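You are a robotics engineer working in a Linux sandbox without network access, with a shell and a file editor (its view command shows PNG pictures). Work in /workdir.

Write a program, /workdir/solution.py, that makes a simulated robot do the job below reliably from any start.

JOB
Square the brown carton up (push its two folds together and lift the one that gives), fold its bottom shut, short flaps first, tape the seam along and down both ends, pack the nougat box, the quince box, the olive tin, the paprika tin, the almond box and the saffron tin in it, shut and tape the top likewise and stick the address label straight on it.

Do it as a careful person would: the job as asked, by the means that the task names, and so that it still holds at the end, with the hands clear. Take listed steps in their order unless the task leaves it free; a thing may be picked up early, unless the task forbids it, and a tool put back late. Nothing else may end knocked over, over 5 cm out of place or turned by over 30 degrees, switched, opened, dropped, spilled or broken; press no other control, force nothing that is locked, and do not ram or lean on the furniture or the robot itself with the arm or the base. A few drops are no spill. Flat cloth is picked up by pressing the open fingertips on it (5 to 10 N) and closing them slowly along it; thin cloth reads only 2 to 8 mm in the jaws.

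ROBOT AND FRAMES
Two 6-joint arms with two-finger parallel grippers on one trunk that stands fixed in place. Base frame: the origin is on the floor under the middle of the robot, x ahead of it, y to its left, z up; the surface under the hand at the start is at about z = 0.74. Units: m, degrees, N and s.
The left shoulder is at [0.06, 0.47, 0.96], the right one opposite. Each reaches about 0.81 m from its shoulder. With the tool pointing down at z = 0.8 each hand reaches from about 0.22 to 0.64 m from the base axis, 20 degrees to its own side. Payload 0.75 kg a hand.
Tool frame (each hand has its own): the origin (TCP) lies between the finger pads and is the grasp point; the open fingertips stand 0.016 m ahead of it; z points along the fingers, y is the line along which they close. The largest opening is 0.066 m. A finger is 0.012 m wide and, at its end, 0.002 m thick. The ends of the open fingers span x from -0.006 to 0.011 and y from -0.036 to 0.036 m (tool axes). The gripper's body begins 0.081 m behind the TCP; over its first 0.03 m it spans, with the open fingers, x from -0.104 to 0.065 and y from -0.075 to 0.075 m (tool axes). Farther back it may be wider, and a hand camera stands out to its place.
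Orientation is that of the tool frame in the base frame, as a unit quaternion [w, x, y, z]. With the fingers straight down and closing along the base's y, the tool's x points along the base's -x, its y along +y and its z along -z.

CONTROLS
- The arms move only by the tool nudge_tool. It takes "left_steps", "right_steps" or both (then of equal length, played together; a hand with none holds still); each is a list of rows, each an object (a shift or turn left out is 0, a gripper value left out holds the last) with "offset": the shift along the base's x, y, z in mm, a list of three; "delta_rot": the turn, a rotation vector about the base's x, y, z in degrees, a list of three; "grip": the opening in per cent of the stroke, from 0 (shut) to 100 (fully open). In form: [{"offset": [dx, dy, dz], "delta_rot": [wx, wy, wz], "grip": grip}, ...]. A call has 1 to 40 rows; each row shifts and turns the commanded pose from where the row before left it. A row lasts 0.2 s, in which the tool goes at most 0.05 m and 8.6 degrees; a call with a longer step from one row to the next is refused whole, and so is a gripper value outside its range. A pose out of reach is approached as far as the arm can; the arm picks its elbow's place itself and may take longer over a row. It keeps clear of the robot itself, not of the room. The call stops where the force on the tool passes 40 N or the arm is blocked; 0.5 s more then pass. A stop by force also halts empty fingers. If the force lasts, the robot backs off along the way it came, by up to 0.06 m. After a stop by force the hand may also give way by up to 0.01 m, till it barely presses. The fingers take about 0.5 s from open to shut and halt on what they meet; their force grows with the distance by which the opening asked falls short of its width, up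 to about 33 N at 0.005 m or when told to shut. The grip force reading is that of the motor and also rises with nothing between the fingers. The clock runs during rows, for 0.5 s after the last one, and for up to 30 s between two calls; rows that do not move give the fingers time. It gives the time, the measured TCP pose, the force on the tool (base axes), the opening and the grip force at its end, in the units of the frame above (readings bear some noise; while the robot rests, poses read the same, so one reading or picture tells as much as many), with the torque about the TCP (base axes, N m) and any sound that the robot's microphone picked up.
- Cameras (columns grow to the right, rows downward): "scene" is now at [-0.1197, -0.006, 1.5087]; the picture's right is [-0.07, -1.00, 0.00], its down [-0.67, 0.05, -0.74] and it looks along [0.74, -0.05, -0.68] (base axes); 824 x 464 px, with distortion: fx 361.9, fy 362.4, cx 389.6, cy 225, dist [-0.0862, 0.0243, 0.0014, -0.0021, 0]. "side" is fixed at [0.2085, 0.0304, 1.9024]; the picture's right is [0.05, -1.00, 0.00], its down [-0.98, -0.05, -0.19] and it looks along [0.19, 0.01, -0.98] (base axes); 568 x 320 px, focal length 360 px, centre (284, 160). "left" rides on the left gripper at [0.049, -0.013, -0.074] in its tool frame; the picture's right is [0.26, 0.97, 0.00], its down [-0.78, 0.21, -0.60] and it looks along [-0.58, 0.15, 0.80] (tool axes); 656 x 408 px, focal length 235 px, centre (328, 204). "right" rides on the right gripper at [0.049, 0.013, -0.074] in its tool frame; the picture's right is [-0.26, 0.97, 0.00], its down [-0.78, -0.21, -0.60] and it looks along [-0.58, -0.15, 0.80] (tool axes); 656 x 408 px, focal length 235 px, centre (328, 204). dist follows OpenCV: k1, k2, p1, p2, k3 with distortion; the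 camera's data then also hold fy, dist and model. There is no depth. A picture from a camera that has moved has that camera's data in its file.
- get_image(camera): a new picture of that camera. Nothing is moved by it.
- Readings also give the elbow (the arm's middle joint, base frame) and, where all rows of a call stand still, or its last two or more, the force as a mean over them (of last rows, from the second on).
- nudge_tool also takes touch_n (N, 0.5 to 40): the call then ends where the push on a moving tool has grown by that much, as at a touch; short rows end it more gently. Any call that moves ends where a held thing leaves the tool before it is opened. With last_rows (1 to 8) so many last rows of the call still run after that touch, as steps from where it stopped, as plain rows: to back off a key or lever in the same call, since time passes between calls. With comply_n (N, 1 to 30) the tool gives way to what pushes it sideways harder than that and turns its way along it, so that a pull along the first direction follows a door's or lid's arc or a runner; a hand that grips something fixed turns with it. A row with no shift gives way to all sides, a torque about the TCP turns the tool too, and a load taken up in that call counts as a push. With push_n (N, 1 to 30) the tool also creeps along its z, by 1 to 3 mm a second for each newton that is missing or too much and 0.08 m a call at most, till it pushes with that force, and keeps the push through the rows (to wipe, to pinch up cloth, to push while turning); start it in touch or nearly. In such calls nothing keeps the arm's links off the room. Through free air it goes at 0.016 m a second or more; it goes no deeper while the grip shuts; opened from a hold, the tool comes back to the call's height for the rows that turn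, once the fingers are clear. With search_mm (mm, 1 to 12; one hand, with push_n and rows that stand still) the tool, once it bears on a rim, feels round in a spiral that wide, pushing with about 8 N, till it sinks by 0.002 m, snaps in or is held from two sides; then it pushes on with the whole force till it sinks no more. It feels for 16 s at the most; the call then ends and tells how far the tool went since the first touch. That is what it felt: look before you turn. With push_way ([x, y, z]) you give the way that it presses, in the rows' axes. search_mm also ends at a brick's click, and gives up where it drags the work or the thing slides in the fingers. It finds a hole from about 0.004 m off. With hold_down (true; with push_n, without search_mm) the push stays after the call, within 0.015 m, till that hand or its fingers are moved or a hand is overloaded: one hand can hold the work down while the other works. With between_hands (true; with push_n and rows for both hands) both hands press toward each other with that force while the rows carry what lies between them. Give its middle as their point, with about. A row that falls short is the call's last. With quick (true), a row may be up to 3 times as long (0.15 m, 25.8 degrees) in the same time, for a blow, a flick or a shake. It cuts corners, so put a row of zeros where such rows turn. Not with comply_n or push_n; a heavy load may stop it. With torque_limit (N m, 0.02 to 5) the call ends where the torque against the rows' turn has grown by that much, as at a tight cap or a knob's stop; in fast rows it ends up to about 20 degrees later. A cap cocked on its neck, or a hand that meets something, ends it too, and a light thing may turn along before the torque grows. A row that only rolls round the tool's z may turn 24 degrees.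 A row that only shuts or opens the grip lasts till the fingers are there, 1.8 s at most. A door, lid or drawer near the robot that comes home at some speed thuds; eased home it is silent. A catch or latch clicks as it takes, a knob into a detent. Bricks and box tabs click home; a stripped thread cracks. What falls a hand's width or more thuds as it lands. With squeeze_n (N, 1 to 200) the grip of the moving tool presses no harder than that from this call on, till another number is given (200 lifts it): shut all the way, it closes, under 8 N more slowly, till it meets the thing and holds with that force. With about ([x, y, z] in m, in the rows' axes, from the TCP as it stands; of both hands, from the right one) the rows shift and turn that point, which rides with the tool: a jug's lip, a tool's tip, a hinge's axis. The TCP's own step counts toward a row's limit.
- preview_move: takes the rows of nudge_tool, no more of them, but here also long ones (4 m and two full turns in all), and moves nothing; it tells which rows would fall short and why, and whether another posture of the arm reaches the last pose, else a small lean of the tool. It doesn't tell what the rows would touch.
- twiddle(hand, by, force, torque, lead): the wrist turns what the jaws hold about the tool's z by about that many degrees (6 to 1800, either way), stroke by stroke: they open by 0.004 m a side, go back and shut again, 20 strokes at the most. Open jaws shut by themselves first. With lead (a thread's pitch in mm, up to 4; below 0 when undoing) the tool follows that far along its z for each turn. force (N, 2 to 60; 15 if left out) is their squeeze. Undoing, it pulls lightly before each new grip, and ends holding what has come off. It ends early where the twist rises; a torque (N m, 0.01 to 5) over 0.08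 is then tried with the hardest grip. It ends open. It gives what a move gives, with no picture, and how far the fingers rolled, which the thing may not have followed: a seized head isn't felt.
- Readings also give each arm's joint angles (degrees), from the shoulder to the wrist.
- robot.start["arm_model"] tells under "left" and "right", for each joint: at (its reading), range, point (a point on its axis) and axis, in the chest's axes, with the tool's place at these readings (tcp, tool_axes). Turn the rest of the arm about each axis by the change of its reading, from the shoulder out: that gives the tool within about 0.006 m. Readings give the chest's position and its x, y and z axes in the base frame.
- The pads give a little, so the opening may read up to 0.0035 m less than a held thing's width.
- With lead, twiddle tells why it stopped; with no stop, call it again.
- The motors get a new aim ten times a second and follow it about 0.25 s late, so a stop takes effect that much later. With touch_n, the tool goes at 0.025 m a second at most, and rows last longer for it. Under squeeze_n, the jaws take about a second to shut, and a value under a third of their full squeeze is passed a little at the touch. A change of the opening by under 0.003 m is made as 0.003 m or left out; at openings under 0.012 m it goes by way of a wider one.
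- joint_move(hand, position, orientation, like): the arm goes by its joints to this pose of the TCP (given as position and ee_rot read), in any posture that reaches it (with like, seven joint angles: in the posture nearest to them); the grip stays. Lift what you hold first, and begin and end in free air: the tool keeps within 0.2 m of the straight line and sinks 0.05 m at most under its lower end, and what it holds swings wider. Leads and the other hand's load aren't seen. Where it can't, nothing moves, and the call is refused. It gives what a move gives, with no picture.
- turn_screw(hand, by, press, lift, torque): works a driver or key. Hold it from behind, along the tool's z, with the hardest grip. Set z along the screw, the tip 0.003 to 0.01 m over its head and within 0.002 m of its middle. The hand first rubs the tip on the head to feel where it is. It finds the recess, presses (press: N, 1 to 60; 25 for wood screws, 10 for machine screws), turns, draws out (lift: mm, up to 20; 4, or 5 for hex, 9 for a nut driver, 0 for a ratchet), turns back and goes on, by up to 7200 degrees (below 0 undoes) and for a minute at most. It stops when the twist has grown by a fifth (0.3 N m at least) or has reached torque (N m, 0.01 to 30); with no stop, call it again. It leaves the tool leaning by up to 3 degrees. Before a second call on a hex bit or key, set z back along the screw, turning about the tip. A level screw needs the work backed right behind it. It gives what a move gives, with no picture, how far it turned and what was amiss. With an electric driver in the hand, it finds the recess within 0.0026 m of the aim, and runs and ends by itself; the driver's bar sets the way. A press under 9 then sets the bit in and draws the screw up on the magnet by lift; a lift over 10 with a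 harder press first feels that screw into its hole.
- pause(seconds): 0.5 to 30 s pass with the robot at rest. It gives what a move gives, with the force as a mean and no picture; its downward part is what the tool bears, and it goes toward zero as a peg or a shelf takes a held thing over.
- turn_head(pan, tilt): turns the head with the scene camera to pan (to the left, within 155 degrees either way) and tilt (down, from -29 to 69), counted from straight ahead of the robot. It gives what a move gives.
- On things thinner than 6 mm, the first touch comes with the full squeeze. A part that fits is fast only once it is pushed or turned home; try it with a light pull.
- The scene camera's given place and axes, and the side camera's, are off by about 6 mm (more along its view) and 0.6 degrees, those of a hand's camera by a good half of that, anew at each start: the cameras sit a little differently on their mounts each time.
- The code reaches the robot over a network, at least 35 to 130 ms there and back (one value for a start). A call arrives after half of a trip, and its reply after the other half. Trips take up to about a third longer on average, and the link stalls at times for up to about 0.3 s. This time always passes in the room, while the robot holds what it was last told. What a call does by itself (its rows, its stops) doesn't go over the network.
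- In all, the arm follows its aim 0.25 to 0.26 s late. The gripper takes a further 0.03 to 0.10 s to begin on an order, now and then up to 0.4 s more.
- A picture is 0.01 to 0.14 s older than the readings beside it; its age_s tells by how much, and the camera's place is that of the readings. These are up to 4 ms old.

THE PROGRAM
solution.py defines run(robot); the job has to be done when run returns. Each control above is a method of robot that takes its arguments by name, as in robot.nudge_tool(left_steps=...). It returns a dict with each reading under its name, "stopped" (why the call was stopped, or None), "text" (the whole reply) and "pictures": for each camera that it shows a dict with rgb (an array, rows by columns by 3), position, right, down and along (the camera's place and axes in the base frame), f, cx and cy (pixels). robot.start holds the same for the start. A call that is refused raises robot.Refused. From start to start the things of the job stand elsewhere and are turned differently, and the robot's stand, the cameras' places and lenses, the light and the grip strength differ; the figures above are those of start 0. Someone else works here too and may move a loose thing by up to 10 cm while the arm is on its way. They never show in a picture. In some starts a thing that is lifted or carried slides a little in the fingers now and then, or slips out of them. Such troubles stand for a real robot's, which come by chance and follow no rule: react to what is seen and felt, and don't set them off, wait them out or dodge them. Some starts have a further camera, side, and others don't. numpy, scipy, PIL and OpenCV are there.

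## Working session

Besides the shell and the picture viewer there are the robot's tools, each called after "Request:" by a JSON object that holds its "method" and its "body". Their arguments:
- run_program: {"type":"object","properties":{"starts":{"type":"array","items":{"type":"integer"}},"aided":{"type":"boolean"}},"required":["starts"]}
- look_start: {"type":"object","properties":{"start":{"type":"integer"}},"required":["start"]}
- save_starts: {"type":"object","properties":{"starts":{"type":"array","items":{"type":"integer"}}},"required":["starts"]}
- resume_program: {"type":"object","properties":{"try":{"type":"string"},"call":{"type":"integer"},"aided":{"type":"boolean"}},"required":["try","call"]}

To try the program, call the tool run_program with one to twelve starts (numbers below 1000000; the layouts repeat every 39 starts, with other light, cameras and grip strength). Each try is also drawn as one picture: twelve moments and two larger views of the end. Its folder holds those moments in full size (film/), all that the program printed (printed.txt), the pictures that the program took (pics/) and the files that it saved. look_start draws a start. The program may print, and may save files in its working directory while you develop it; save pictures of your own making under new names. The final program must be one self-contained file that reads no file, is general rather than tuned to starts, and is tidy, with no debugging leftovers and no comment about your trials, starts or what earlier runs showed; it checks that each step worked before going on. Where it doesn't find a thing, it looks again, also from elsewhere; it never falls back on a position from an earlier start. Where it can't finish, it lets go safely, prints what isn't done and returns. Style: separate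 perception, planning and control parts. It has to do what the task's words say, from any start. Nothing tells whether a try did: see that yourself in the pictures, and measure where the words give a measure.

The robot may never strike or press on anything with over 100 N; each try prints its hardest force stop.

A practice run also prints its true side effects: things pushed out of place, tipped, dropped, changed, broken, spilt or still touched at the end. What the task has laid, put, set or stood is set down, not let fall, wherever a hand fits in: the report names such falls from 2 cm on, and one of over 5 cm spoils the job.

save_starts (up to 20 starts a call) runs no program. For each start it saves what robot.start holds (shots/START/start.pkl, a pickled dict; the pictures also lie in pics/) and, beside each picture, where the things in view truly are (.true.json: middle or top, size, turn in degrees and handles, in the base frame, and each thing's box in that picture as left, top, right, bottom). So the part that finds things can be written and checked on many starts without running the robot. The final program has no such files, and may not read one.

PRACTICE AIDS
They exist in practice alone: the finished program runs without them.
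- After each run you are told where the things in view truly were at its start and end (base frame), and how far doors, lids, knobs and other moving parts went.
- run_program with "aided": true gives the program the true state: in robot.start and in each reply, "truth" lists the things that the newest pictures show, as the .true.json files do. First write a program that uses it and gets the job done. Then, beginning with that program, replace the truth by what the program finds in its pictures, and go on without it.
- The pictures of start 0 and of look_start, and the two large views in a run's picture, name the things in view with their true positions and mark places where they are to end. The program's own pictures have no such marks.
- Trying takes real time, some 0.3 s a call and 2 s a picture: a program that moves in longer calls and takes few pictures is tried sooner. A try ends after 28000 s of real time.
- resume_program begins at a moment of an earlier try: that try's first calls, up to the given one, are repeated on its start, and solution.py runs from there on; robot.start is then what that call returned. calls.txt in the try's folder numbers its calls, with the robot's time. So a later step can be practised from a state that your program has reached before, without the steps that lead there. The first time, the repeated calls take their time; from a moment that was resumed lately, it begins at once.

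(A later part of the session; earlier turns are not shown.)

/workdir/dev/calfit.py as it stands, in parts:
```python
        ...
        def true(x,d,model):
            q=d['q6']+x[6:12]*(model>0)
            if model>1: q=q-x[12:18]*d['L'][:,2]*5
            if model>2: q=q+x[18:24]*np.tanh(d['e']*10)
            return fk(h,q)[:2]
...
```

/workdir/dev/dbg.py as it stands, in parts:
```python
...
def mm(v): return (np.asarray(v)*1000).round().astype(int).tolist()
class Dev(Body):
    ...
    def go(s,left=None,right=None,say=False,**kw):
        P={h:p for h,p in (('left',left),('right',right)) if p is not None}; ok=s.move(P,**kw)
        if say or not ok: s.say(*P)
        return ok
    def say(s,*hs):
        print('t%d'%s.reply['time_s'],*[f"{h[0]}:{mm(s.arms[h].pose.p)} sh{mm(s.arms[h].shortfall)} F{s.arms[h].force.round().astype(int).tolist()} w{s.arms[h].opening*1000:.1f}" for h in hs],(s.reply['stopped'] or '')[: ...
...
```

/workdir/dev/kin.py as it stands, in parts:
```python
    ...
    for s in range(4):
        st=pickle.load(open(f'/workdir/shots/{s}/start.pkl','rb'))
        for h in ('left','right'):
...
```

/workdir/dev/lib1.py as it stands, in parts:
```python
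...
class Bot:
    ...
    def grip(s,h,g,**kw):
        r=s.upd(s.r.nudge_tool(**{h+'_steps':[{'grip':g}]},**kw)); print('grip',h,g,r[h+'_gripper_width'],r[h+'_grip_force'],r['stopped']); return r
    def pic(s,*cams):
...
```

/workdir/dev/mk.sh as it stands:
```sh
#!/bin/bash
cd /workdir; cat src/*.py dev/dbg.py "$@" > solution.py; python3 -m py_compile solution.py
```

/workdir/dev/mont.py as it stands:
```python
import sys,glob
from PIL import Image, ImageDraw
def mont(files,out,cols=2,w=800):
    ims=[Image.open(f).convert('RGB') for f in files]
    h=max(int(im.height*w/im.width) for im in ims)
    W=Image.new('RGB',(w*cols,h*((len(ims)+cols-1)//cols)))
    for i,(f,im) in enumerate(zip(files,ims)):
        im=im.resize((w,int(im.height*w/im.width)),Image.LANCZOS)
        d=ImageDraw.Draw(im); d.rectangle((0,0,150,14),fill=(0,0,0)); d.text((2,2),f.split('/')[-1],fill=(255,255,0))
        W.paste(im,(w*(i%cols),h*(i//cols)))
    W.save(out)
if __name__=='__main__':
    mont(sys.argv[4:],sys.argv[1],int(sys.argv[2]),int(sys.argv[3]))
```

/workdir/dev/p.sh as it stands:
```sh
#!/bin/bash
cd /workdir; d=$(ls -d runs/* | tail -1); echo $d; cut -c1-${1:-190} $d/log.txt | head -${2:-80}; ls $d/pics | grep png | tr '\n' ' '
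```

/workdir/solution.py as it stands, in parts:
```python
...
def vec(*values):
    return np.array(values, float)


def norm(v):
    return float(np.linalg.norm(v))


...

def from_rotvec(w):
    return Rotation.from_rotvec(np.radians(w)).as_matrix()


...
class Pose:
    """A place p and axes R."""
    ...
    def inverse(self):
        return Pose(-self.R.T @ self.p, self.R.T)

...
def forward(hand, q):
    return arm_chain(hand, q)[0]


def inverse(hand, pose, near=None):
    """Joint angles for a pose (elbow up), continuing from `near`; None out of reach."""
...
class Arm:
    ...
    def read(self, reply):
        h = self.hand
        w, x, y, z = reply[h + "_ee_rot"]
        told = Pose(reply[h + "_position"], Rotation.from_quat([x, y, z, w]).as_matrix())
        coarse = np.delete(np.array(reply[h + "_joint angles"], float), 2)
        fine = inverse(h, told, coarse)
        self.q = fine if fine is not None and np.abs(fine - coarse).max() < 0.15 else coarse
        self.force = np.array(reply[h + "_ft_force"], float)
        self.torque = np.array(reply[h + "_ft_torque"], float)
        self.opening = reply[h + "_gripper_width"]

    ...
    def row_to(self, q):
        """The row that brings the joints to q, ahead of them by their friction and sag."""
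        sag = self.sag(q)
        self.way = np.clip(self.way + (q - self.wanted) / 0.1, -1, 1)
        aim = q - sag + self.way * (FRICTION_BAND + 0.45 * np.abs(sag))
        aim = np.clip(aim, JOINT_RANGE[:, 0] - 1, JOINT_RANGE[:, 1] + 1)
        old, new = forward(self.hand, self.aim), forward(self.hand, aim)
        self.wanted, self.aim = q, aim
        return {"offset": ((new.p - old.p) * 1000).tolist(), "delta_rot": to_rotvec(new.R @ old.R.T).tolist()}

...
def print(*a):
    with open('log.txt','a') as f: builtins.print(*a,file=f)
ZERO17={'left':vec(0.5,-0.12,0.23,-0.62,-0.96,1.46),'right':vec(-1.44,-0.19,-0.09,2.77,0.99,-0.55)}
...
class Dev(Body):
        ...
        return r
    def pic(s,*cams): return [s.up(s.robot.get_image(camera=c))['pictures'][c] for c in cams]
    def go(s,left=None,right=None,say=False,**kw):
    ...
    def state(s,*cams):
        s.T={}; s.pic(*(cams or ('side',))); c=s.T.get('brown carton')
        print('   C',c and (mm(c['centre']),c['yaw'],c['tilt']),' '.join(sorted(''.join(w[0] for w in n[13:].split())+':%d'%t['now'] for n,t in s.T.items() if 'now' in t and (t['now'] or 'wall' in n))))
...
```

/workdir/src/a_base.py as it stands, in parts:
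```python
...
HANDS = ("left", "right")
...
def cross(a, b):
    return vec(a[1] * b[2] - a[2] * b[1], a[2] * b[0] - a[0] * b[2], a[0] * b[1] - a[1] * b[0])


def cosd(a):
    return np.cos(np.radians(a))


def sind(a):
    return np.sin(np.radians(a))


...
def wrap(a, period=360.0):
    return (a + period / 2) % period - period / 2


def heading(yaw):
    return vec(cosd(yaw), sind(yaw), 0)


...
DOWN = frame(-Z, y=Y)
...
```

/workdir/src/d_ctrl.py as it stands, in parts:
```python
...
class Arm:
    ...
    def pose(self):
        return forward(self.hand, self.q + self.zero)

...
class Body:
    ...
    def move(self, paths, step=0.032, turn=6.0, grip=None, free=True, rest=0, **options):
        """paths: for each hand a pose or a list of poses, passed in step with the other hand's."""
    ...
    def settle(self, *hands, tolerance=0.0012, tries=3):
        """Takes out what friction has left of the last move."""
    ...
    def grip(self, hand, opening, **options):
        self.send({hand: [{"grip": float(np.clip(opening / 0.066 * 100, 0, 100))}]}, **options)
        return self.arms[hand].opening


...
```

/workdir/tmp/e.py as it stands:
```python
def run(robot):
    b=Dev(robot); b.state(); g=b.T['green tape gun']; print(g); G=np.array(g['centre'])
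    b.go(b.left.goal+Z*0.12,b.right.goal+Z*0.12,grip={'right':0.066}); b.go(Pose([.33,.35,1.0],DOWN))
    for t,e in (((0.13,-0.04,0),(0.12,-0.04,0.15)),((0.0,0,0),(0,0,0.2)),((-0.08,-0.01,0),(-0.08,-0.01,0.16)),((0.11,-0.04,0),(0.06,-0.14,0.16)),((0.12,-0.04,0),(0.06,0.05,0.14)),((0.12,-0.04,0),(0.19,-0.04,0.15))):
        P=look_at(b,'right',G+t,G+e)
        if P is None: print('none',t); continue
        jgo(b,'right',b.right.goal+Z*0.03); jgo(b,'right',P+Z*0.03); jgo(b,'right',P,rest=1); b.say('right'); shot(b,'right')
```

View /workdir/tmp/a.png

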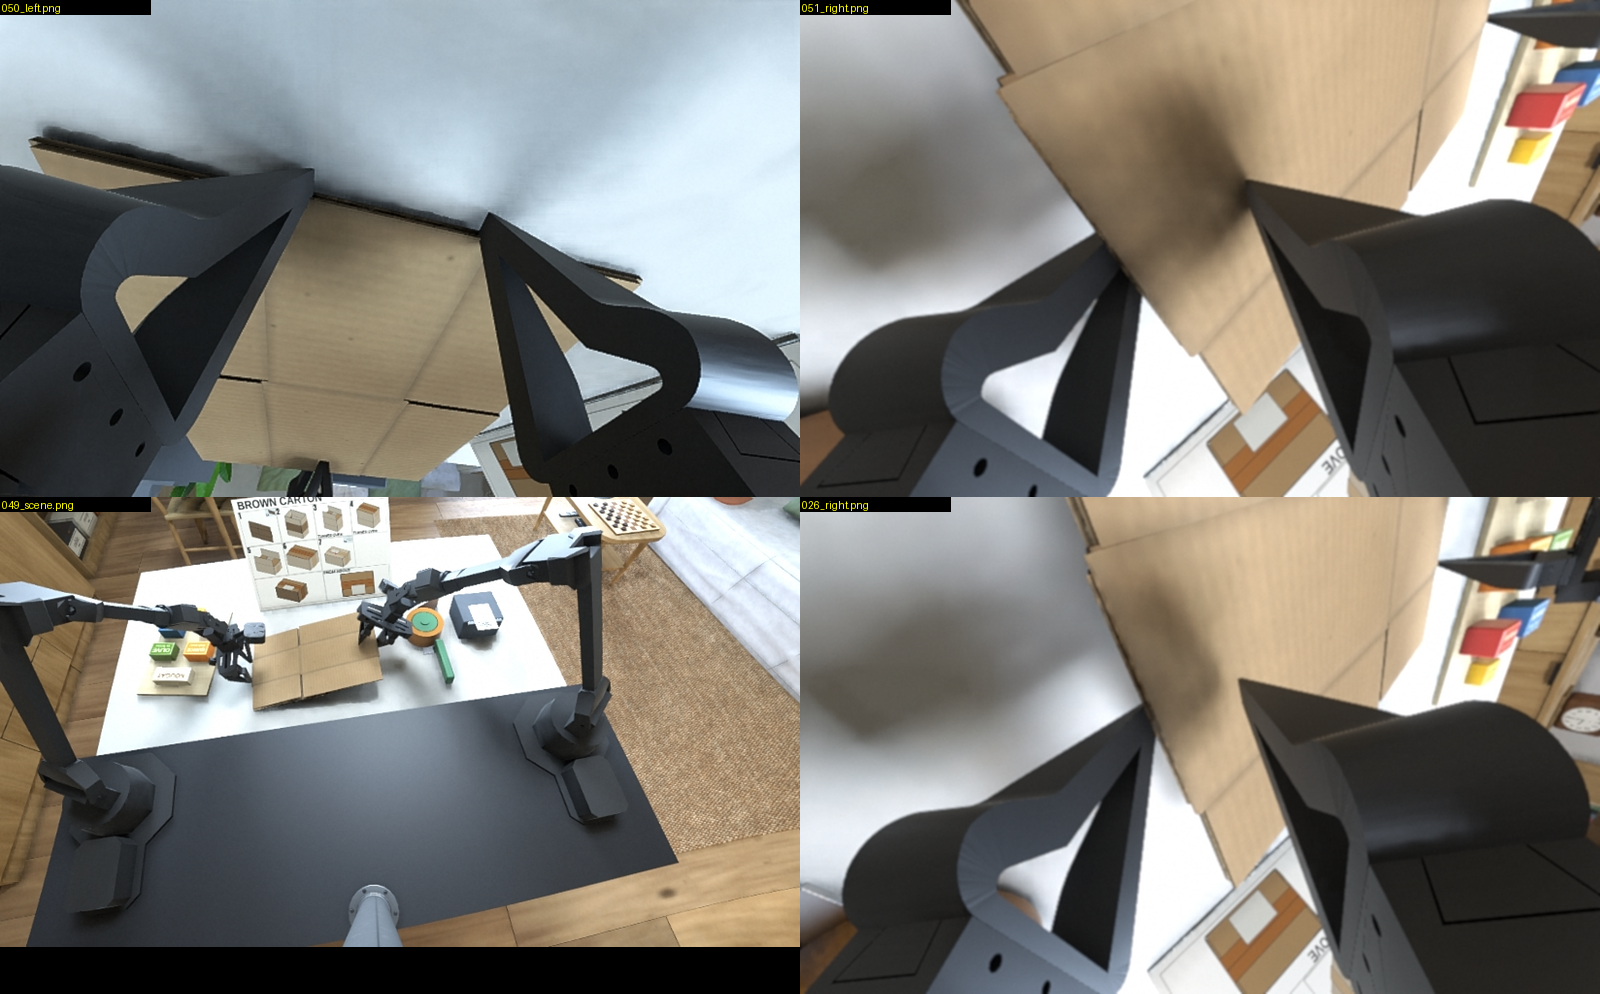

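```bash
cd /workdir && cat > dev/mock.py <<'EOF'
"""kinematic dry run of solution.py: mock.py START"""
import sys,os,json,pickle,glob,runpy,numpy as np
from scipy.spatial.transform import Rotation as Rot
S=runpy.run_path('/workdir/solution.py'); s=sys.argv[1] if len(sys.argv)>1 else '17'
st=pickle.load(open(f'/workdir/shots/{s}/start.pkl','rb')); T={}
for f in glob.glob(f'/workdir/shots/{s}/pics/*.true.json'):
    for t in json.load(open(f))['things']: T[t['name']]=t
if s=='17' and len(sys.argv)>2: T['brown carton'].update(eval(sys.argv[2]))
T.setdefault('green tape gun',{'name':'green tape gun','centre':[0.424,-0.265,0.769],'yaw':0.0,'tilt':0})
st['truth']=list(T.values())
class Refused(Exception): pass
class R:
    Refused=Refused
    def __init__(s):
        s.start=st; s.t=0; s.w={h:.066 for h in S['HANDS']}; s.n=0
        s.q={h:np.delete(st[h+'_joint angles'],2) for h in S['HANDS']}; s.P={h:S['forward'](h,s.q[h]) for h in S['HANDS']}
    def reply(s):
        r={'stopped':None,'text':'','time_s':s.t,'truth':st['truth'],'head pan, tilt':st['head pan, tilt']}; s.n+=1
        for h,q in s.q.items():
            P=S['forward'](h,q); r|={h+'_position':P.p,h+'_ee_rot':np.roll(Rot.from_matrix(P.R).as_quat(),1),h+'_joint angles':np.insert(q,2,0),h+'_ft_force':[0,0,0],h+'_ft_torque':[0,0,0],h+'_gripper_width':s.w[h],h+'_grip_force':0}
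        return r
    def nudge_tool(s,left_steps=None,right_steps=None,**k):
        if left_steps and right_steps: assert len(left_steps)==len(right_steps)
        for h,rows in (('left',left_steps),('right',right_steps)):
            for r in rows or []:
                d=np.array(r.get('offset',[0,0,0]))/1000; w=np.array(r.get('delta_rot',[0,0,0.])); assert np.linalg.norm(d)<=.05 and np.linalg.norm(w)<=8.6 and len(rows)<=40
                s.P[h]=S['Pose'](s.P[h].p+d,S['from_rotvec'](w)@s.P[h].R); q=S['inverse'](h,s.P[h],s.q[h])
                if q is not None: s.q[h]=q
                if 'grip' in r: s.w[h]=r['grip']*.00066
        s.t+=.5+.2*len(left_steps or right_steps); return s.reply()
    def pause(s,seconds): s.t+=seconds; return s.reply()
    def turn_head(s,pan,tilt): return s.reply()
    def get_image(s,camera): return {'pictures':{camera:st['pictures'][camera]},'truth':st['truth'],'stopped':None}
os.makedirs('/tmp/mock',exist_ok=True); os.chdir('/tmp/mock'); open('log.txt','w').close(); r=R(); S['run'](r); print('mock ok',r.n,'calls',round(r.t),'s', [l.strip()[:150] for l in open('log.txt') if l.startswith(('none','!!'))])
EOF
sed -i "s/b=Dev(robot); b.state(); g=b.T\['green tape gun'\]; print(g); G=np.array(g\['centre'\])/b=Dev(robot); G=vec(0.424,-0.265,0.769)/" tmp/e.py && dev/mk.sh tmp/e.py && python3 dev/mock.py; grep -h -A0 -o '{"name": "green tape gun[^}]*}' shots/*/pics/*.true.json | head -2
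```

```text
{"name": "green tape gun", "centre": [0.412, -0.212, 0.769], "size": [0.307, 0.125, 0.058], "yaw": 1.0, "tilt": 0, "foot_top_z": [0.74, 0.798], "handles": [[0.319, -0.231, 0.769]]}
--Traceback (most recent call last):
  File "/workdir/dev/mock.py", line 34, in <module>
    os.makedirs('/tmp/mock',exist_ok=True); os.chdir('/tmp/mock'); open('log.txt','w').close(); r=R(); S['run'](r); print('mock ok',r.n,'calls',round(r.t),'s', [l.strip()[:150] for l in open('log.txt') if l.startswith(('none','!!'))])
                                                                                                       ~~~~~~~~^^^
  File "/workdir/solution.py", line 398, in run
    b.go(b.left.goal+Z*0.12,b.right.goal+Z*0.12,grip={'right':0.066}); b.go(Pose([.33,.35,1.0],DOWN))
    ~~~~^^^^^^^^^^^^^^^^^^^^^^^^^^^^^^^^^^^^^^^^^^^^^^^^^^^^^^^^^^^^^
  File "/workdir/solution.py", line 364, in go
    P={h:p for h,p in (('left',left),('right',right)) if p is not None}; ok=s.move(P,**kw)
                                                                            ~~~~~~^^^^^^^^
  File "/workdir/solution.py", line 305, in move
    return self.play({h: self.arms[h].joints_along(dense[h]) for h in paths}, grip, free, rest, **options)
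                         ~~~~~~~~~~~~~~~~~~~~~~~~~^^^^^^^^^^
  File "/workdir/solution.py", line 247, in joints_along
    raise Failure(f"the {self.hand} arm does not reach {pose.p.round(3)}")
<run_path>.Failure: the right arm does not reach [ 0.3 -0.   1.1]
```

```bash
cd /workdir && sed -i "s/b.go(b.left.goal+Z\*0.12,b.right.goal+Z\*0.12/b.go(b.left.goal+Z*0.06,b.right.goal+Z*0.06-Y*0.06/" tmp/e.py && dev/mk.sh tmp/e.py && python3 dev/mock.py
```

```text
mock ok 20 calls 28 s []
```

Request:
{"method": "resume_program", "body": {"try": "019_start17", "call": 10, "aided": true}}

```text
start 17: the program ran to its end; ended at 48 s after 26 calls; force stops 0; side effects: none; picture: runs/024_start17/film.png
truly, at the start (base frame, m): brown carton middle [0.406, 0.068, 0.742], turned -90.0 degrees; nougat box middle [0.415, 0.449, 0.762], turned 79.0 degrees; brown carton inside top [0.363, 0.068, 0.813], turned -90.0 degrees; quince box middle [0.484, 0.383, 0.767], turned 79.0 degrees; olive tin middle [0.503, 0.485, 0.765], turned 79.0 degrees; paprika tin middle [0.56, 0.358, 0.77], turned 79.0 degrees; almond box middle [0.582, 0.469, 0.768], turned 79.0 degrees; saffron tin middle [0.634, 0.401, 0.762], turned 79.0 degrees; address label middle [0.437, -0.415, 0.815], turned -90.0 degrees; brown carton back bottom flap middle [0.322, -0.072, 0.751], turned to 0.0 degrees (shut 90.0, open 0.0); brown carton front bottom flap middle [0.322, 0.068, 0.742], turned to 0.0 degrees (shut 90.0, open 0.0); brown carton left bottom flap middle [0.326, 0.103, 0.748], turned to 0.0 degrees (shut 90.0, open 0.0); brown carton back wall middle [0.405, -0.072, 0.751], turned to 178.0 degrees (shut 90.0, open 0.0); brown carton left wall middle [0.406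, 0.103, 0.748], turned to 2.0 degrees (shut 90.0, open 0.0); goods board middle [0.513, 0.43, 0.745], turned 79.0 degrees; brown carton back top flap middle [0.489, -0.072, 0.751], turned to 0.0 degrees (shut 90.0, open 0.0)
truly, at the end (base frame, m): brown carton middle [0.392, 0.134, 0.742], turned -94.0 degrees; nougat box middle [0.415, 0.449, 0.762], turned 79.0 degrees; brown carton inside top [0.35, 0.137, 0.813], turned -94.0 degrees; quince box middle [0.484, 0.383, 0.767], turned 79.0 degrees; olive tin middle [0.503, 0.485, 0.765], turned 79.0 degrees; paprika tin middle [0.56, 0.358, 0.77], turned 79.0 degrees; almond box middle [0.582, 0.469, 0.768], turned 79.0 degrees; saffron tin middle [0.634, 0.401, 0.762], turned 79.0 degrees; address label middle [0.437, -0.415, 0.815], turned -90.0 degrees; green tape gun middle [0.424, -0.265, 0.769], turned 0.0 degrees; label feeder middle [0.475, -0.415, 0.777], turned -90.0 degrees; brown carton right top flap middle [0.461, -0.045, 0.744], turned to -0.0 degrees (shut 90.0, open 0.0); brown carton back top flap middle [0.467, -0.011, 0.751], turned to 0.0 degrees (shut 90.0, open 0.0); brown carton left bottom flap middle [0.315, 0.174, 0.748], turned to 0.0 degrees (shut 90.0, open 0.0); brown carton left wall middle [0.395, 0.169, 0.748], turned to 2.0 degrees (shut 90.0, open 0.0); brown carton right wall middle [0.381, -0.041, 0.744], turned to 2.0 degrees (shut 90.0, open 0.0)
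truly, parts that move: brown carton back bottom flap turns from 90 (shut) to 0 (open) degrees: 0 at the start, 0 to 0 on the way, 0 at the end; brown carton front bottom flap turns from 90 (shut) to 0 (open) degrees: 0 at the start, 0 to 0 on the way, 0 at the end; brown carton left bottom flap turns from 90 (shut) to 0 (open) degrees: 0 at the start, 0 to 0 on the way, 0 at the end; brown carton back wall turns from 90 (shut) to 0 (open) degrees: 178 at the start, 178 to 178 on the way, 178 at the end; brown carton left wall turns from 90 (shut) to 0 (open) degrees: 2 at the start, 2 to 2 on the way, 2 at the end; brown carton back top flap turns from 90 (shut) to 0 (open) degrees: 0 at the start, 0 to 0 on the way, 0 at the end; brown carton left top flap turns from 90 (shut) to 0 (open) degrees: 0 at the start, 0 to 0 on the way, 0 at the end; brown carton front top flap turns from 90 (shut) to 0 (open) degrees: 0 at the start, 0 to 0 on the way, 0 at the end
```

```bash
cd /workdir && dev/p.sh 400; d=$(ls -d runs/* | tail -1); python3 dev/mont.py tmp/a.png 2 800 $(ls $d/pics/*right.png | tail -6)
```

```text
runs/024_start17
t25 r:[576, -306, 832] sh[0, 0, 3] F[1, 0, 1] w66.0  
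t29 r:[448, -256, 883] sh[2, -3, 0] F[1, 0, 1] w66.0  
t32 r:[368, -271, 841] sh[2, 2, 2] F[0, 0, 1] w66.0  
t36 r:[530, -372, 860] sh[0, 2, 0] F[0, 1, 0] w66.0  
t41 r:[531, -243, 841] sh[5, -3, 2] F[0, 0, 1] w66.0  
t48 r:[562, -287, 850] sh[0, 2, -2] F[5, 3, 0] w66.0  
021_right.png 025_right.png 030_right.png 035_right.png 040_right.png 045_right.png 
```

View /workdir/tmp/a.png

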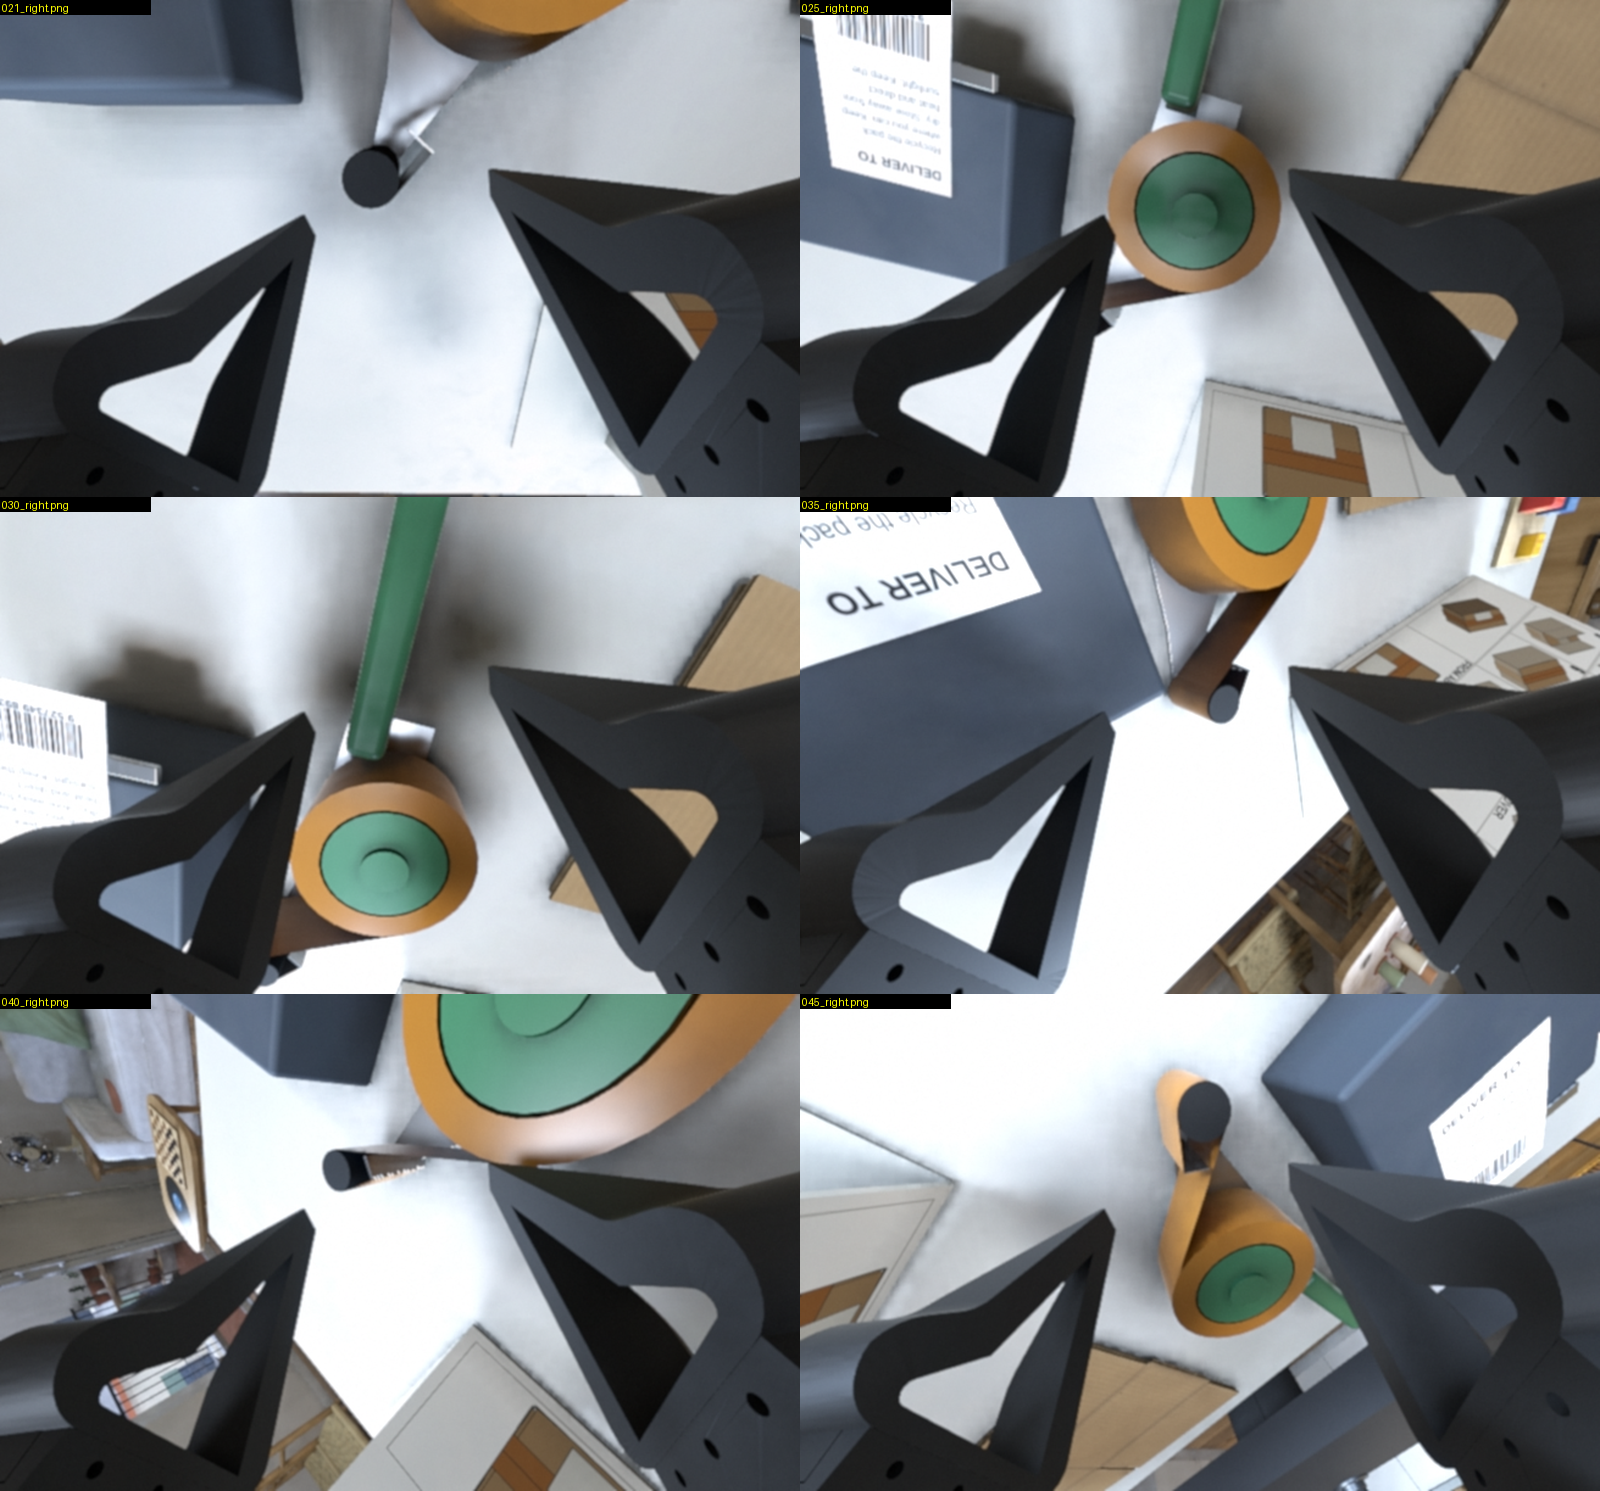

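```bash
cd /workdir && cat > dev/ana.py <<'EOF'
import runpy,pickle,glob,numpy as np,cv2
S=runpy.run_path('/workdir/solution.py'); globals().update({k:v for k,v in S.items() if not k.startswith('__') and k!='print'})
np.set_printoptions(precision=3,suppress=True,linewidth=200)
MOUNT17={'left':vec(0.39,-0.12,0,3.65,0.37,-5.66),'right':vec(0.16,-0.08,0,2.06,1.13,-0.65)}
def campose(h,q,pic,zero=ZERO17,mount=MOUNT17):
    told=Pose(pic['position'],np.c_[pic['right'],pic['down'],pic['along']]); rel=forward(h,q).inverse()@told
    return forward(h,q+zero[h])@Pose(rel.p+mount[h][3:]/1000,from_rotvec(mount[h][:3])@rel.R)
def proj(C,f,P): 
    Q=C.inverse()@P; return Q[...,:2]/Q[...,2:]*f+(328,204)
def plane(C,f,img,o,a,b,W,H,res):
    i,j=np.meshgrid(np.arange(W),np.arange(H)); P=o+i[...,None]*res*a+j[...,None]*res*b; u=proj(C,f,P).astype(np.float32)
    return cv2.remap(np.ascontiguousarray(img[...,::-1]),u[...,0],u[...,1],cv2.INTER_CUBIC)
def last(): return sorted(glob.glob('/workdir/runs/*'))[-1]
EOF
cat > tmp/k.py <<'EOF'
exec(open('dev/ana.py').read())
SH=pickle.load(open('runs/024_start17/shots.pkl','rb')); G=vec(0.424,-0.265,0); out=[]
for i,z in ((0,.795),(0,.744),(1,.795),(2,.783),(3,.795),(5,.795)):
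    h,q,p=SH[i]; C=campose(h,q,p); im=plane(C,p['f'],p['rgb'],G+vec(-0.17,0.08,z),X,-Y,850,400,0.0004)
    for x in range(-16,17,2): cv2.line(im,(int((x/100+.17)/.0004),0),(int((x/100+.17)/.0004),6 if x%4 else 400),(0,0,255),1); cv2.putText(im,str(x),(int((x/100+.17)/.0004),16),0,.4,(0,0,255))
    for y in range(-6,8,2): cv2.line(im,(0,int((.08-y/100)/.0004)),(8 if y%4 else 850,int((.08-y/100)/.0004)),(0,0,255),1); cv2.putText(im,str(y),(8,int((.08-y/100)/.0004)),0,.4,(0,0,255))
    out.append(im)
cv2.imwrite('tmp/a.png',np.vstack([np.hstack(out[k:k+2]) for k in (0,2,4)]))
EOF
python3 tmp/k.py
```

```text
(no output)
```

View /workdir/tmp/a.png

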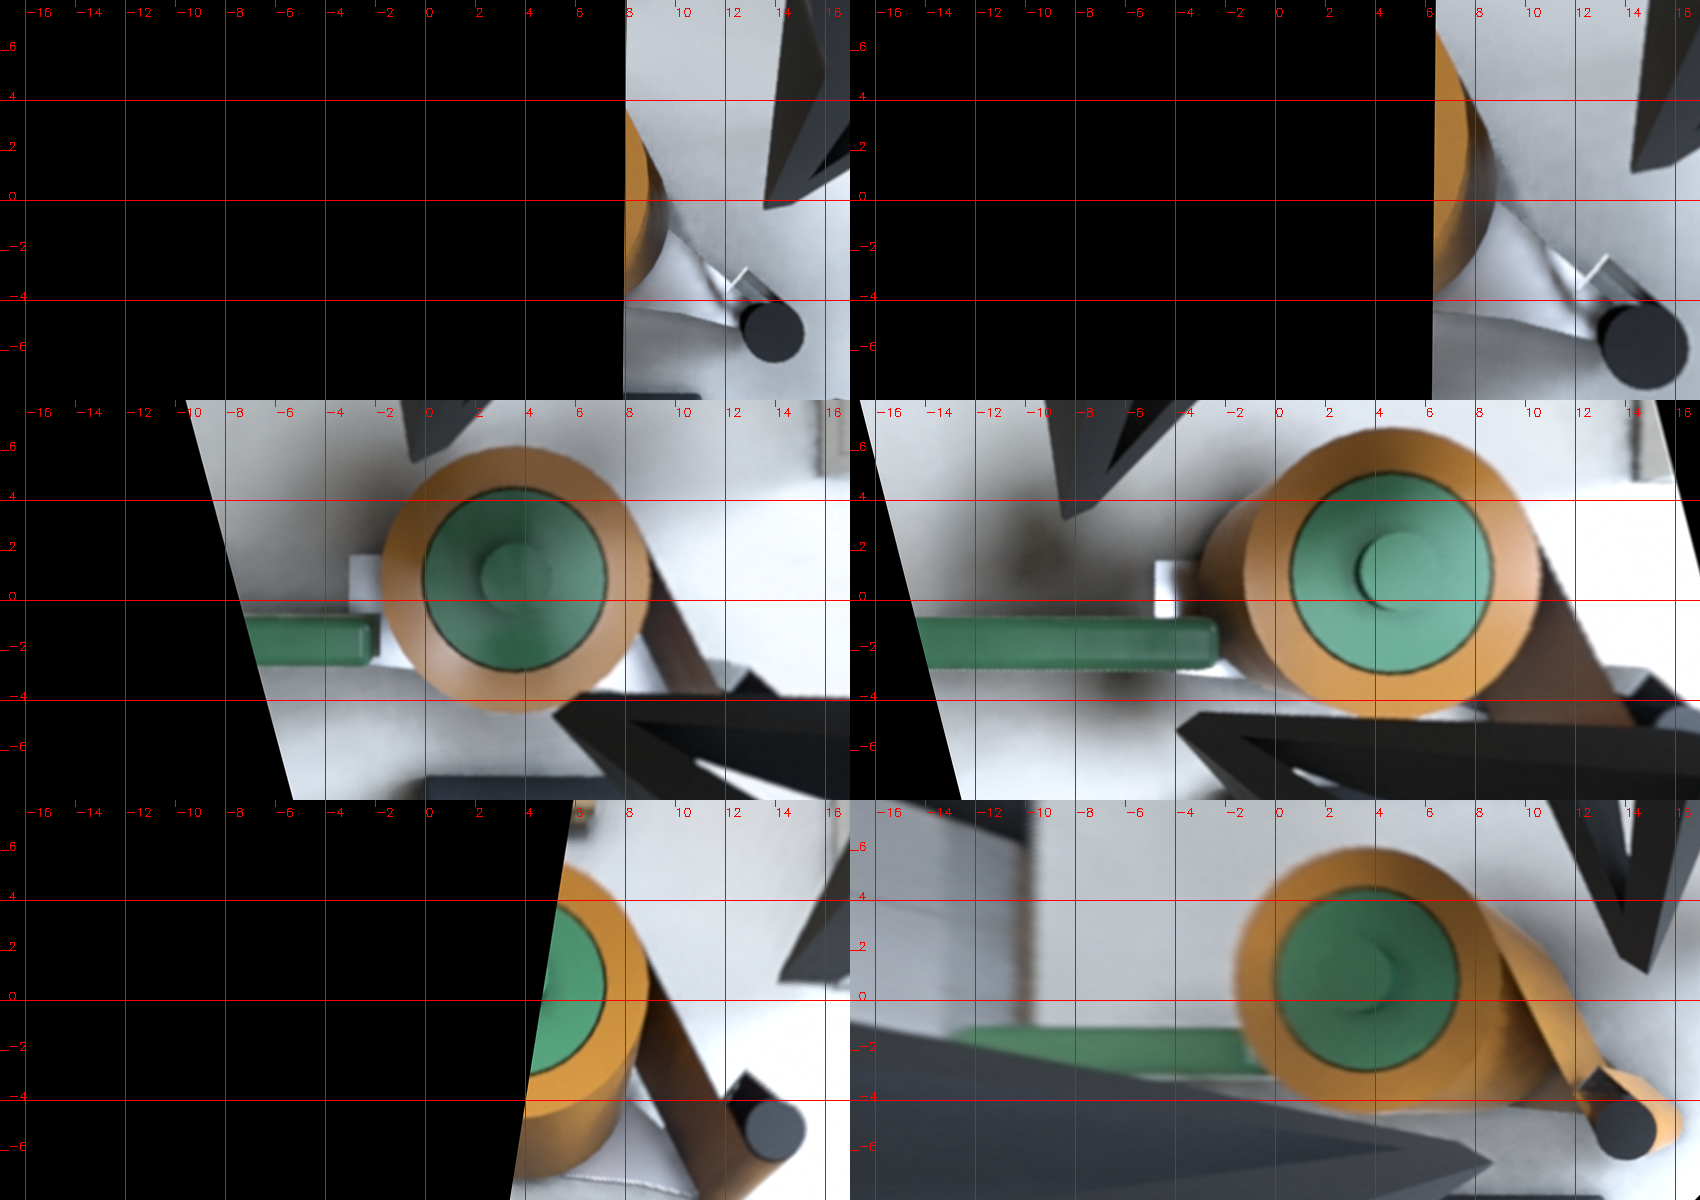

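```bash
cd /workdir && cat >> dev/dbg.py <<'EOF'
def gunpose(p,phi,t=-X):
    n=-t*cosd(phi)-Z*sind(phi); up=-t*sind(phi)+Z*cosd(phi); return Pose(p,np.c_[n,up,cross(n,up)])
def gsay(b,GR,*cams):
    b.T.pop('green tape gun',None); b.pic(*(cams or ('scene',))); g=b.T.get('green tape gun'); G=b.right.pose@GR.inverse()
    print('   gun',g and (mm(g['centre']),g['yaw'],g['tilt'],[mm(x) for x in g.get('handles',[])],mm(g['foot_top_z'])),'expect',mm(G@vec(-.14,.052,0)),mm(G@vec(-.233,.0355,0)),'M',(b.right.torque*100).round(),[k for k in b.T if 'tape' in k and 'gun' not in k])
EOF
cat > tmp/e.py <<'EOF'
def run(robot):
    b=Dev(robot); G=Pose(vec(0.424+.14,-0.265-.052,0.769),np.eye(3)); GR=Pose(vec(-.19,.0355,-.006),DOWN)
    P=G@GR
    b.go(b.left.goal+Z*0.06,b.right.goal+Z*0.09)
    b.go(Pose([.33,.35,1.0],DOWN),P+Z*0.1,grip={'right':0.04}); b.go(right=P+Z*0.04); b.settle('right'); b.go(right=P,say=True)
    print(b.grip('right',0)); b.say('right')
    b.go(right=P+Z*0.06,step=0.01,free=False,say=True); gsay(b,GR,'scene','right'); r=robot.pause(seconds=2); print(r['right_mean force']); gsay(b,GR)
    b.go(right=P+Z*0.16,step=0.02,say=True)
    W=gunpose(vec(0.47,0.03,0.86),45)@GR; print(inverse('right',W),inverse('right',W,b.right.q))
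    b.go(right=W,step=0.02,turn=4,say=True); print(b.right.q); b.settle('right'); b.say('right'); gsay(b,GR,'scene','right','side')
EOF
dev/mk.sh tmp/e.py && python3 dev/mock.py; cat /tmp/mock/log.txt | tail -5
```

```text
Traceback (most recent call last):
  File "/workdir/dev/mock.py", line 34, in <module>
    os.makedirs('/tmp/mock',exist_ok=True); os.chdir('/tmp/mock'); open('log.txt','w').close(); r=R(); S['run'](r); print('mock ok',r.n,'calls',round(r.t),'s', [l.strip()[:150] for l in open('log.txt') if l.startswith(('none','!!'))])
                                                                                                       ~~~~~~~~^^^
  File "/workdir/solution.py", line 404, in run
    b.go(b.left.goal+Z*0.06,b.right.goal+Z*0.09)
    ~~~~^^^^^^^^^^^^^^^^^^^^^^^^^^^^^^^^^^^^^^^^
  File "/workdir/solution.py", line 364, in go
    P={h:p for h,p in (('left',left),('right',right)) if p is not None}; ok=s.move(P,**kw)
                                                                            ~~~~~~^^^^^^^^
  File "/workdir/solution.py", line 305, in move
    return self.play({h: self.arms[h].joints_along(dense[h]) for h in paths}, grip, free, rest, **options)
                         ~~~~~~~~~~~~~~~~~~~~~~~~~^^^^^^^^^^
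  File "/workdir/solution.py", line 247, in joints_along
    raise Failure(f"the {self.hand} arm does not reach {pose.p.round(3)}")
<run_path>.Failure: the right arm does not reach [ 0.3 -0.   1.1]
```

```bash
cd /workdir && cat >> dev/dbg.py <<'EOF'
def home(b):
    low={h:b.arms[h].goal+Z*0.1 for h in HANDS if b.arms[h].pose.p[2]<0.9}
    if low: b.move(low)
    b.go(Pose([.33,.35,1.0],DOWN),Pose([.33,-.3,1.0],DOWN))
def both(h,P):
    q=inverse(h,P)
    return None if q is None else [c.round().astype(int).tolist() for c in (q,wrap(q*vec(1,1,1,1,-1,1)+vec(0,0,0,180,0,180)))]
EOF
sed -i 's/b.go(b.left.goal+Z\*0.06,b.right.goal+Z\*0.09)/home(b)/' tmp/e.py; dev/mk.sh tmp/e.py && python3 dev/mock.py; tail -5 /tmp/mock/log.txt | cut -c1-200; cat > tmp/k.py <<'EOF'
exec(open('dev/ana.py').read())
GR=Pose(vec(-.19,.0355,-.006),DOWN)
for az in (180,200,160):
  t=heading(az); C=vec(0.39,0.0,0)
  for zt in (0.845,0.91):
    print(az,zt,[both('right',gunpose(C+t*s+Z*(zt+dz),phi,t)@GR)[0] for s,dz,phi in ((-.12,-.05,70),(-.12,.012,70),(0,.012,50),(.12,.012,30),(.12,-.05,30),(.12,-.05,70))])
EOF
python3 tmp/k.py
```

```text
t7 r:[372, -283, 756] sh[2, 1, 7] F[0, 0, 0] w40.0  
0.0
t8 r:[372, -283, 756] sh[2, 1, 7] F[0, 0, 0] w0.0  
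t10 r:[380, -278, 831] sh[-6, -4, -8] F[0, 0, 0] w0.0  
180 0.845 [[33, 42, 79, 109, 62, 34], [33, 36, 77, 105, 60, 43], [50, 17, 116, 129, 56, -5], [77, 13, 135, 165, 59, -52], [77, 26, 135, 166, 71, -56], [57, 18, 125, 141, 60, 2]]
180 0.91 [[33, 36, 77, 104, 59, 43], [33, 32, 71, 99, 58, 54], [50, 9, 112, 121, 49, 7], [77, 2, 133, 162, 46, -47], [77, 13, 135, 165, 59, -52], [57, 8, 123, 136, 51, 12]]
200 0.845 [[34, 58, 47, 94, 77, 54], [34, 54, 44, 92, 77, 62], [40, 22, 107, 103, 75, 9], [54, 9, 143, 120, 75, -36], [54, 23, 143, 123, 82, -48], [43, 20, 121, 108, 76, 16]]
200 0.91 [[34, 54, 43, 92, 77, 63], [34, 53, 33, 89, 76, 74], [40, 15, 103, 100, 73, 20], [54, -4, 140, 115, 67, -21], [54, 8, 143, 120, 75, -35], [43, 11, 119, 105, 73, 28]]
160 0.845 [[37, 31, 100, 135, 51, 12], [37, 24, 98, 129, 45, 21], [61, 17, 116, 167, 44, -31], [88, 25, 114, -156, 51, -75], [88, 34, 113, -159, 59, -71], [70, 22, 118, -180, 50, -20]]
160 0.91 [[37, 24, 98, 129, 45, 21], [37, 19, 93, 119, 39, 34], [61, 9, 112, 164, 32, -26], [88, 16, 111, -152, 41, -82], [88, 24, 114, -156, 50, -76], [70, 13, 116, -179, 39, -20]]Traceback (most recent call last):
  File "/workdir/dev/mock.py", line 34, in <module>
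    os.makedirs('/tmp/mock',exist_ok=True); os.chdir('/tmp/mock'); open('log.txt','w').close(); r=R(); S['run'](r); print('mock ok',r.n,'calls',round(r.t),'s', [l.strip()[:150] for l in open('log.txt') if l.startswith(('none','!!'))])
                                                                                                       ~~~~~~~~^^^
  File "/workdir/solution.py", line 414, in run
    b.go(right=P+Z*0.06,step=0.01,free=False,say=True); gsay(b,GR,'scene','right'); r=robot.pause(seconds=2); print(r['right_mean force']); gsay(b,GR)
                                                        ~~~~^^^^^^^^^^^^^^^^^^^^^^
  File "/workdir/solution.py", line 400, in gsay
    print('   gun',g and (mm(g['centre']),g['yaw'],g['tilt'],[mm(x) for x in g.get('handles',[])],mm(g['foot_top_z'])),'expect',mm(G@vec(-.14,.052,0)),mm(G@vec(-.233,.0355,0)),'M',(b.right.torque*100).round(),[k for k in b.T if 'tape' in k and 'gun' not in k])
                                                                                                     ~^^^^^^^^^^^^^^
KeyError: 'foot_top_z'
```

```bash
cd /workdir && sed -i "s/'yaw':0.0,'tilt':0})/'yaw':0.0,'tilt':0,'foot_top_z':[0,0]})/; s/h+'_grip_force':0}/h+'_grip_force':0,h+'_mean force':[0,0,0]}/" dev/mock.py && python3 dev/mock.py
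```

```text
mock ok 15 calls 21 s []
```

Request:
{"method": "resume_program", "body": {"try": "019_start17", "call": 10, "aided": true}}

```text
start 17: the program ran to its end; ended at 42 s after 21 calls; force stops 0; side effects: pc gun is still touched; picture: runs/025_start17/film.png
truly, at the start (base frame, m): brown carton middle [0.406, 0.068, 0.742], turned -90.0 degrees; nougat box middle [0.415, 0.449, 0.762], turned 79.0 degrees; brown carton inside top [0.363, 0.068, 0.813], turned -90.0 degrees; quince box middle [0.484, 0.383, 0.767], turned 79.0 degrees; olive tin middle [0.503, 0.485, 0.765], turned 79.0 degrees; paprika tin middle [0.56, 0.358, 0.77], turned 79.0 degrees; almond box middle [0.582, 0.469, 0.768], turned 79.0 degrees; saffron tin middle [0.634, 0.401, 0.762], turned 79.0 degrees; address label middle [0.437, -0.415, 0.815], turned -90.0 degrees; brown carton back bottom flap middle [0.322, -0.072, 0.751], turned to 0.0 degrees (shut 90.0, open 0.0); brown carton front bottom flap middle [0.322, 0.068, 0.742], turned to 0.0 degrees (shut 90.0, open 0.0); brown carton left bottom flap middle [0.326, 0.103, 0.748], turned to 0.0 degrees (shut 90.0, open 0.0); brown carton back wall middle [0.405, -0.072, 0.751], turned to 178.0 degrees (shut 90.0, open 0.0); brown carton left wall middle [0.406, 0.103, 0.748], turned to 2.0 degrees (shut 90.0, open 0.0); goods board middle [0.513, 0.43, 0.745], turned 79.0 degrees; brown carton back top flap middle [0.489, -0.072, 0.751], turned to 0.0 degrees (shut 90.0, open 0.0)
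truly, at the end (base frame, m): brown carton middle [0.392, 0.134, 0.742], turned -94.0 degrees; nougat box middle [0.415, 0.449, 0.762], turned 79.0 degrees; brown carton inside top [0.35, 0.137, 0.813], turned -94.0 degrees; quince box middle [0.484, 0.383, 0.767], turned 79.0 degrees; olive tin middle [0.503, 0.485, 0.765], turned 79.0 degrees; paprika tin middle [0.56, 0.358, 0.77], turned 79.0 degrees; almond box middle [0.582, 0.469, 0.768], turned 79.0 degrees; saffron tin middle [0.634, 0.401, 0.762], turned 79.0 degrees; address label middle [0.437, -0.415, 0.815], turned -90.0 degrees; green tape gun middle [0.408, 0.065, 0.995], turned 47.0 degrees; brown carton back wall middle [0.383, -0.005, 0.751], turned to 178.0 degrees (shut 90.0, open 0.0); brown carton back bottom flap middle [0.3, 0.0, 0.751], turned to 0.0 degrees (shut 90.0, open 0.0); brown carton back top flap middle [0.467, -0.011, 0.751], turned to 0.0 degrees (shut 90.0, open 0.0); brown carton front bottom flap middle [0.309, 0.14, 0.742], turned to 0.0 degrees (shut 90.0, open 0.0); brown carton left wall middle [0.395, 0.169, 0.748], turned to 2.0 degrees (shut 90.0, open 0.0); brown carton left bottom flap middle [0.315, 0.174, 0.748], turned to 0.0 degrees (shut 90.0, open 0.0)
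truly, parts that move: brown carton back bottom flap turns from 90 (shut) to 0 (open) degrees: 0 at the start, 0 to 0 on the way, 0 at the end; brown carton front bottom flap turns from 90 (shut) to 0 (open) degrees: 0 at the start, 0 to 0 on the way, 0 at the end; brown carton left bottom flap turns from 90 (shut) to 0 (open) degrees: 0 at the start, 0 to 0 on the way, 0 at the end; brown carton back wall turns from 90 (shut) to 0 (open) degrees: 178 at the start, 178 to 178 on the way, 178 at the end; brown carton left wall turns from 90 (shut) to 0 (open) degrees: 2 at the start, 2 to 2 on the way, 2 at the end; brown carton back top flap turns from 90 (shut) to 0 (open) degrees: 0 at the start, 0 to 0 on the way, 0 at the end; brown carton right wall turns from 90 (shut) to 0 (open) degrees: 2 at the start, 2 to 2 on the way, 2 at the end; brown carton left top flap turns from 90 (shut) to 0 (open) degrees: 0 at the start, 0 to 0 on the way, 0 at the end
```

```bash
cd /workdir && dev/p.sh 300; d=$(ls -d runs/* | tail -1); python3 dev/mont.py tmp/a.png 2 700 $(ls $d/pics/*{right,scene}.png | sort | tail -4)
```

```text
runs/025_start17
t26 r:[374, -283, 763] sh[0, 1, 0] F[1, 1, 2] w40.0  
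0.0216
t27 r:[373, -283, 762] sh[1, 1, 1] F[-2, 0, 4] w21.6  
t29 r:[372, -283, 820] sh[2, 2, 3] F[0, 0, -6] w21.8  
   gun ([425, -266, 810], 0.0, 17, [[336, -283, 837]], [736, 884]) expect [422, -267, 825] [329, -283, 826] M [-7. 24.  5.] []
[0.62, 0.09, -5.81]
   gun ([426, -266, 810], 0.0, 17, [[336, -282, 838]], [735, 885]) expect [422, -267, 825] [329, -283, 826] M [-7. 24.  5.] []
t33 r:[372, -282, 919] sh[2, 1, 4] F[0, 0, -6] w21.6  
[ 45.5  27.   99.9 121.5  55.2  -2.1] [ 45.5  27.   99.9 121.5  55.2  -2.1]
t39 r:[357, 38, 1012] sh[4, -2, 7] F[-3, -3, -3] w21.6  
[ 47.5  27.4 100.3 118.2  53.2  -1.3]
t41 r:[362, 36, 1019] sh[-1, 0, 0] F[0, 0, -6] w21.6  
   gun ([408, 65, 995], 47.0, 115, [[343, 9, 1036]], [851, 1139]) expect [409, 30, 996] [332, 30, 1050] M [-24.  19.   1.] []
027_scene.png 028_right.png 030_scene.png 037_scene.png 038_right.png 039_side.png 
```

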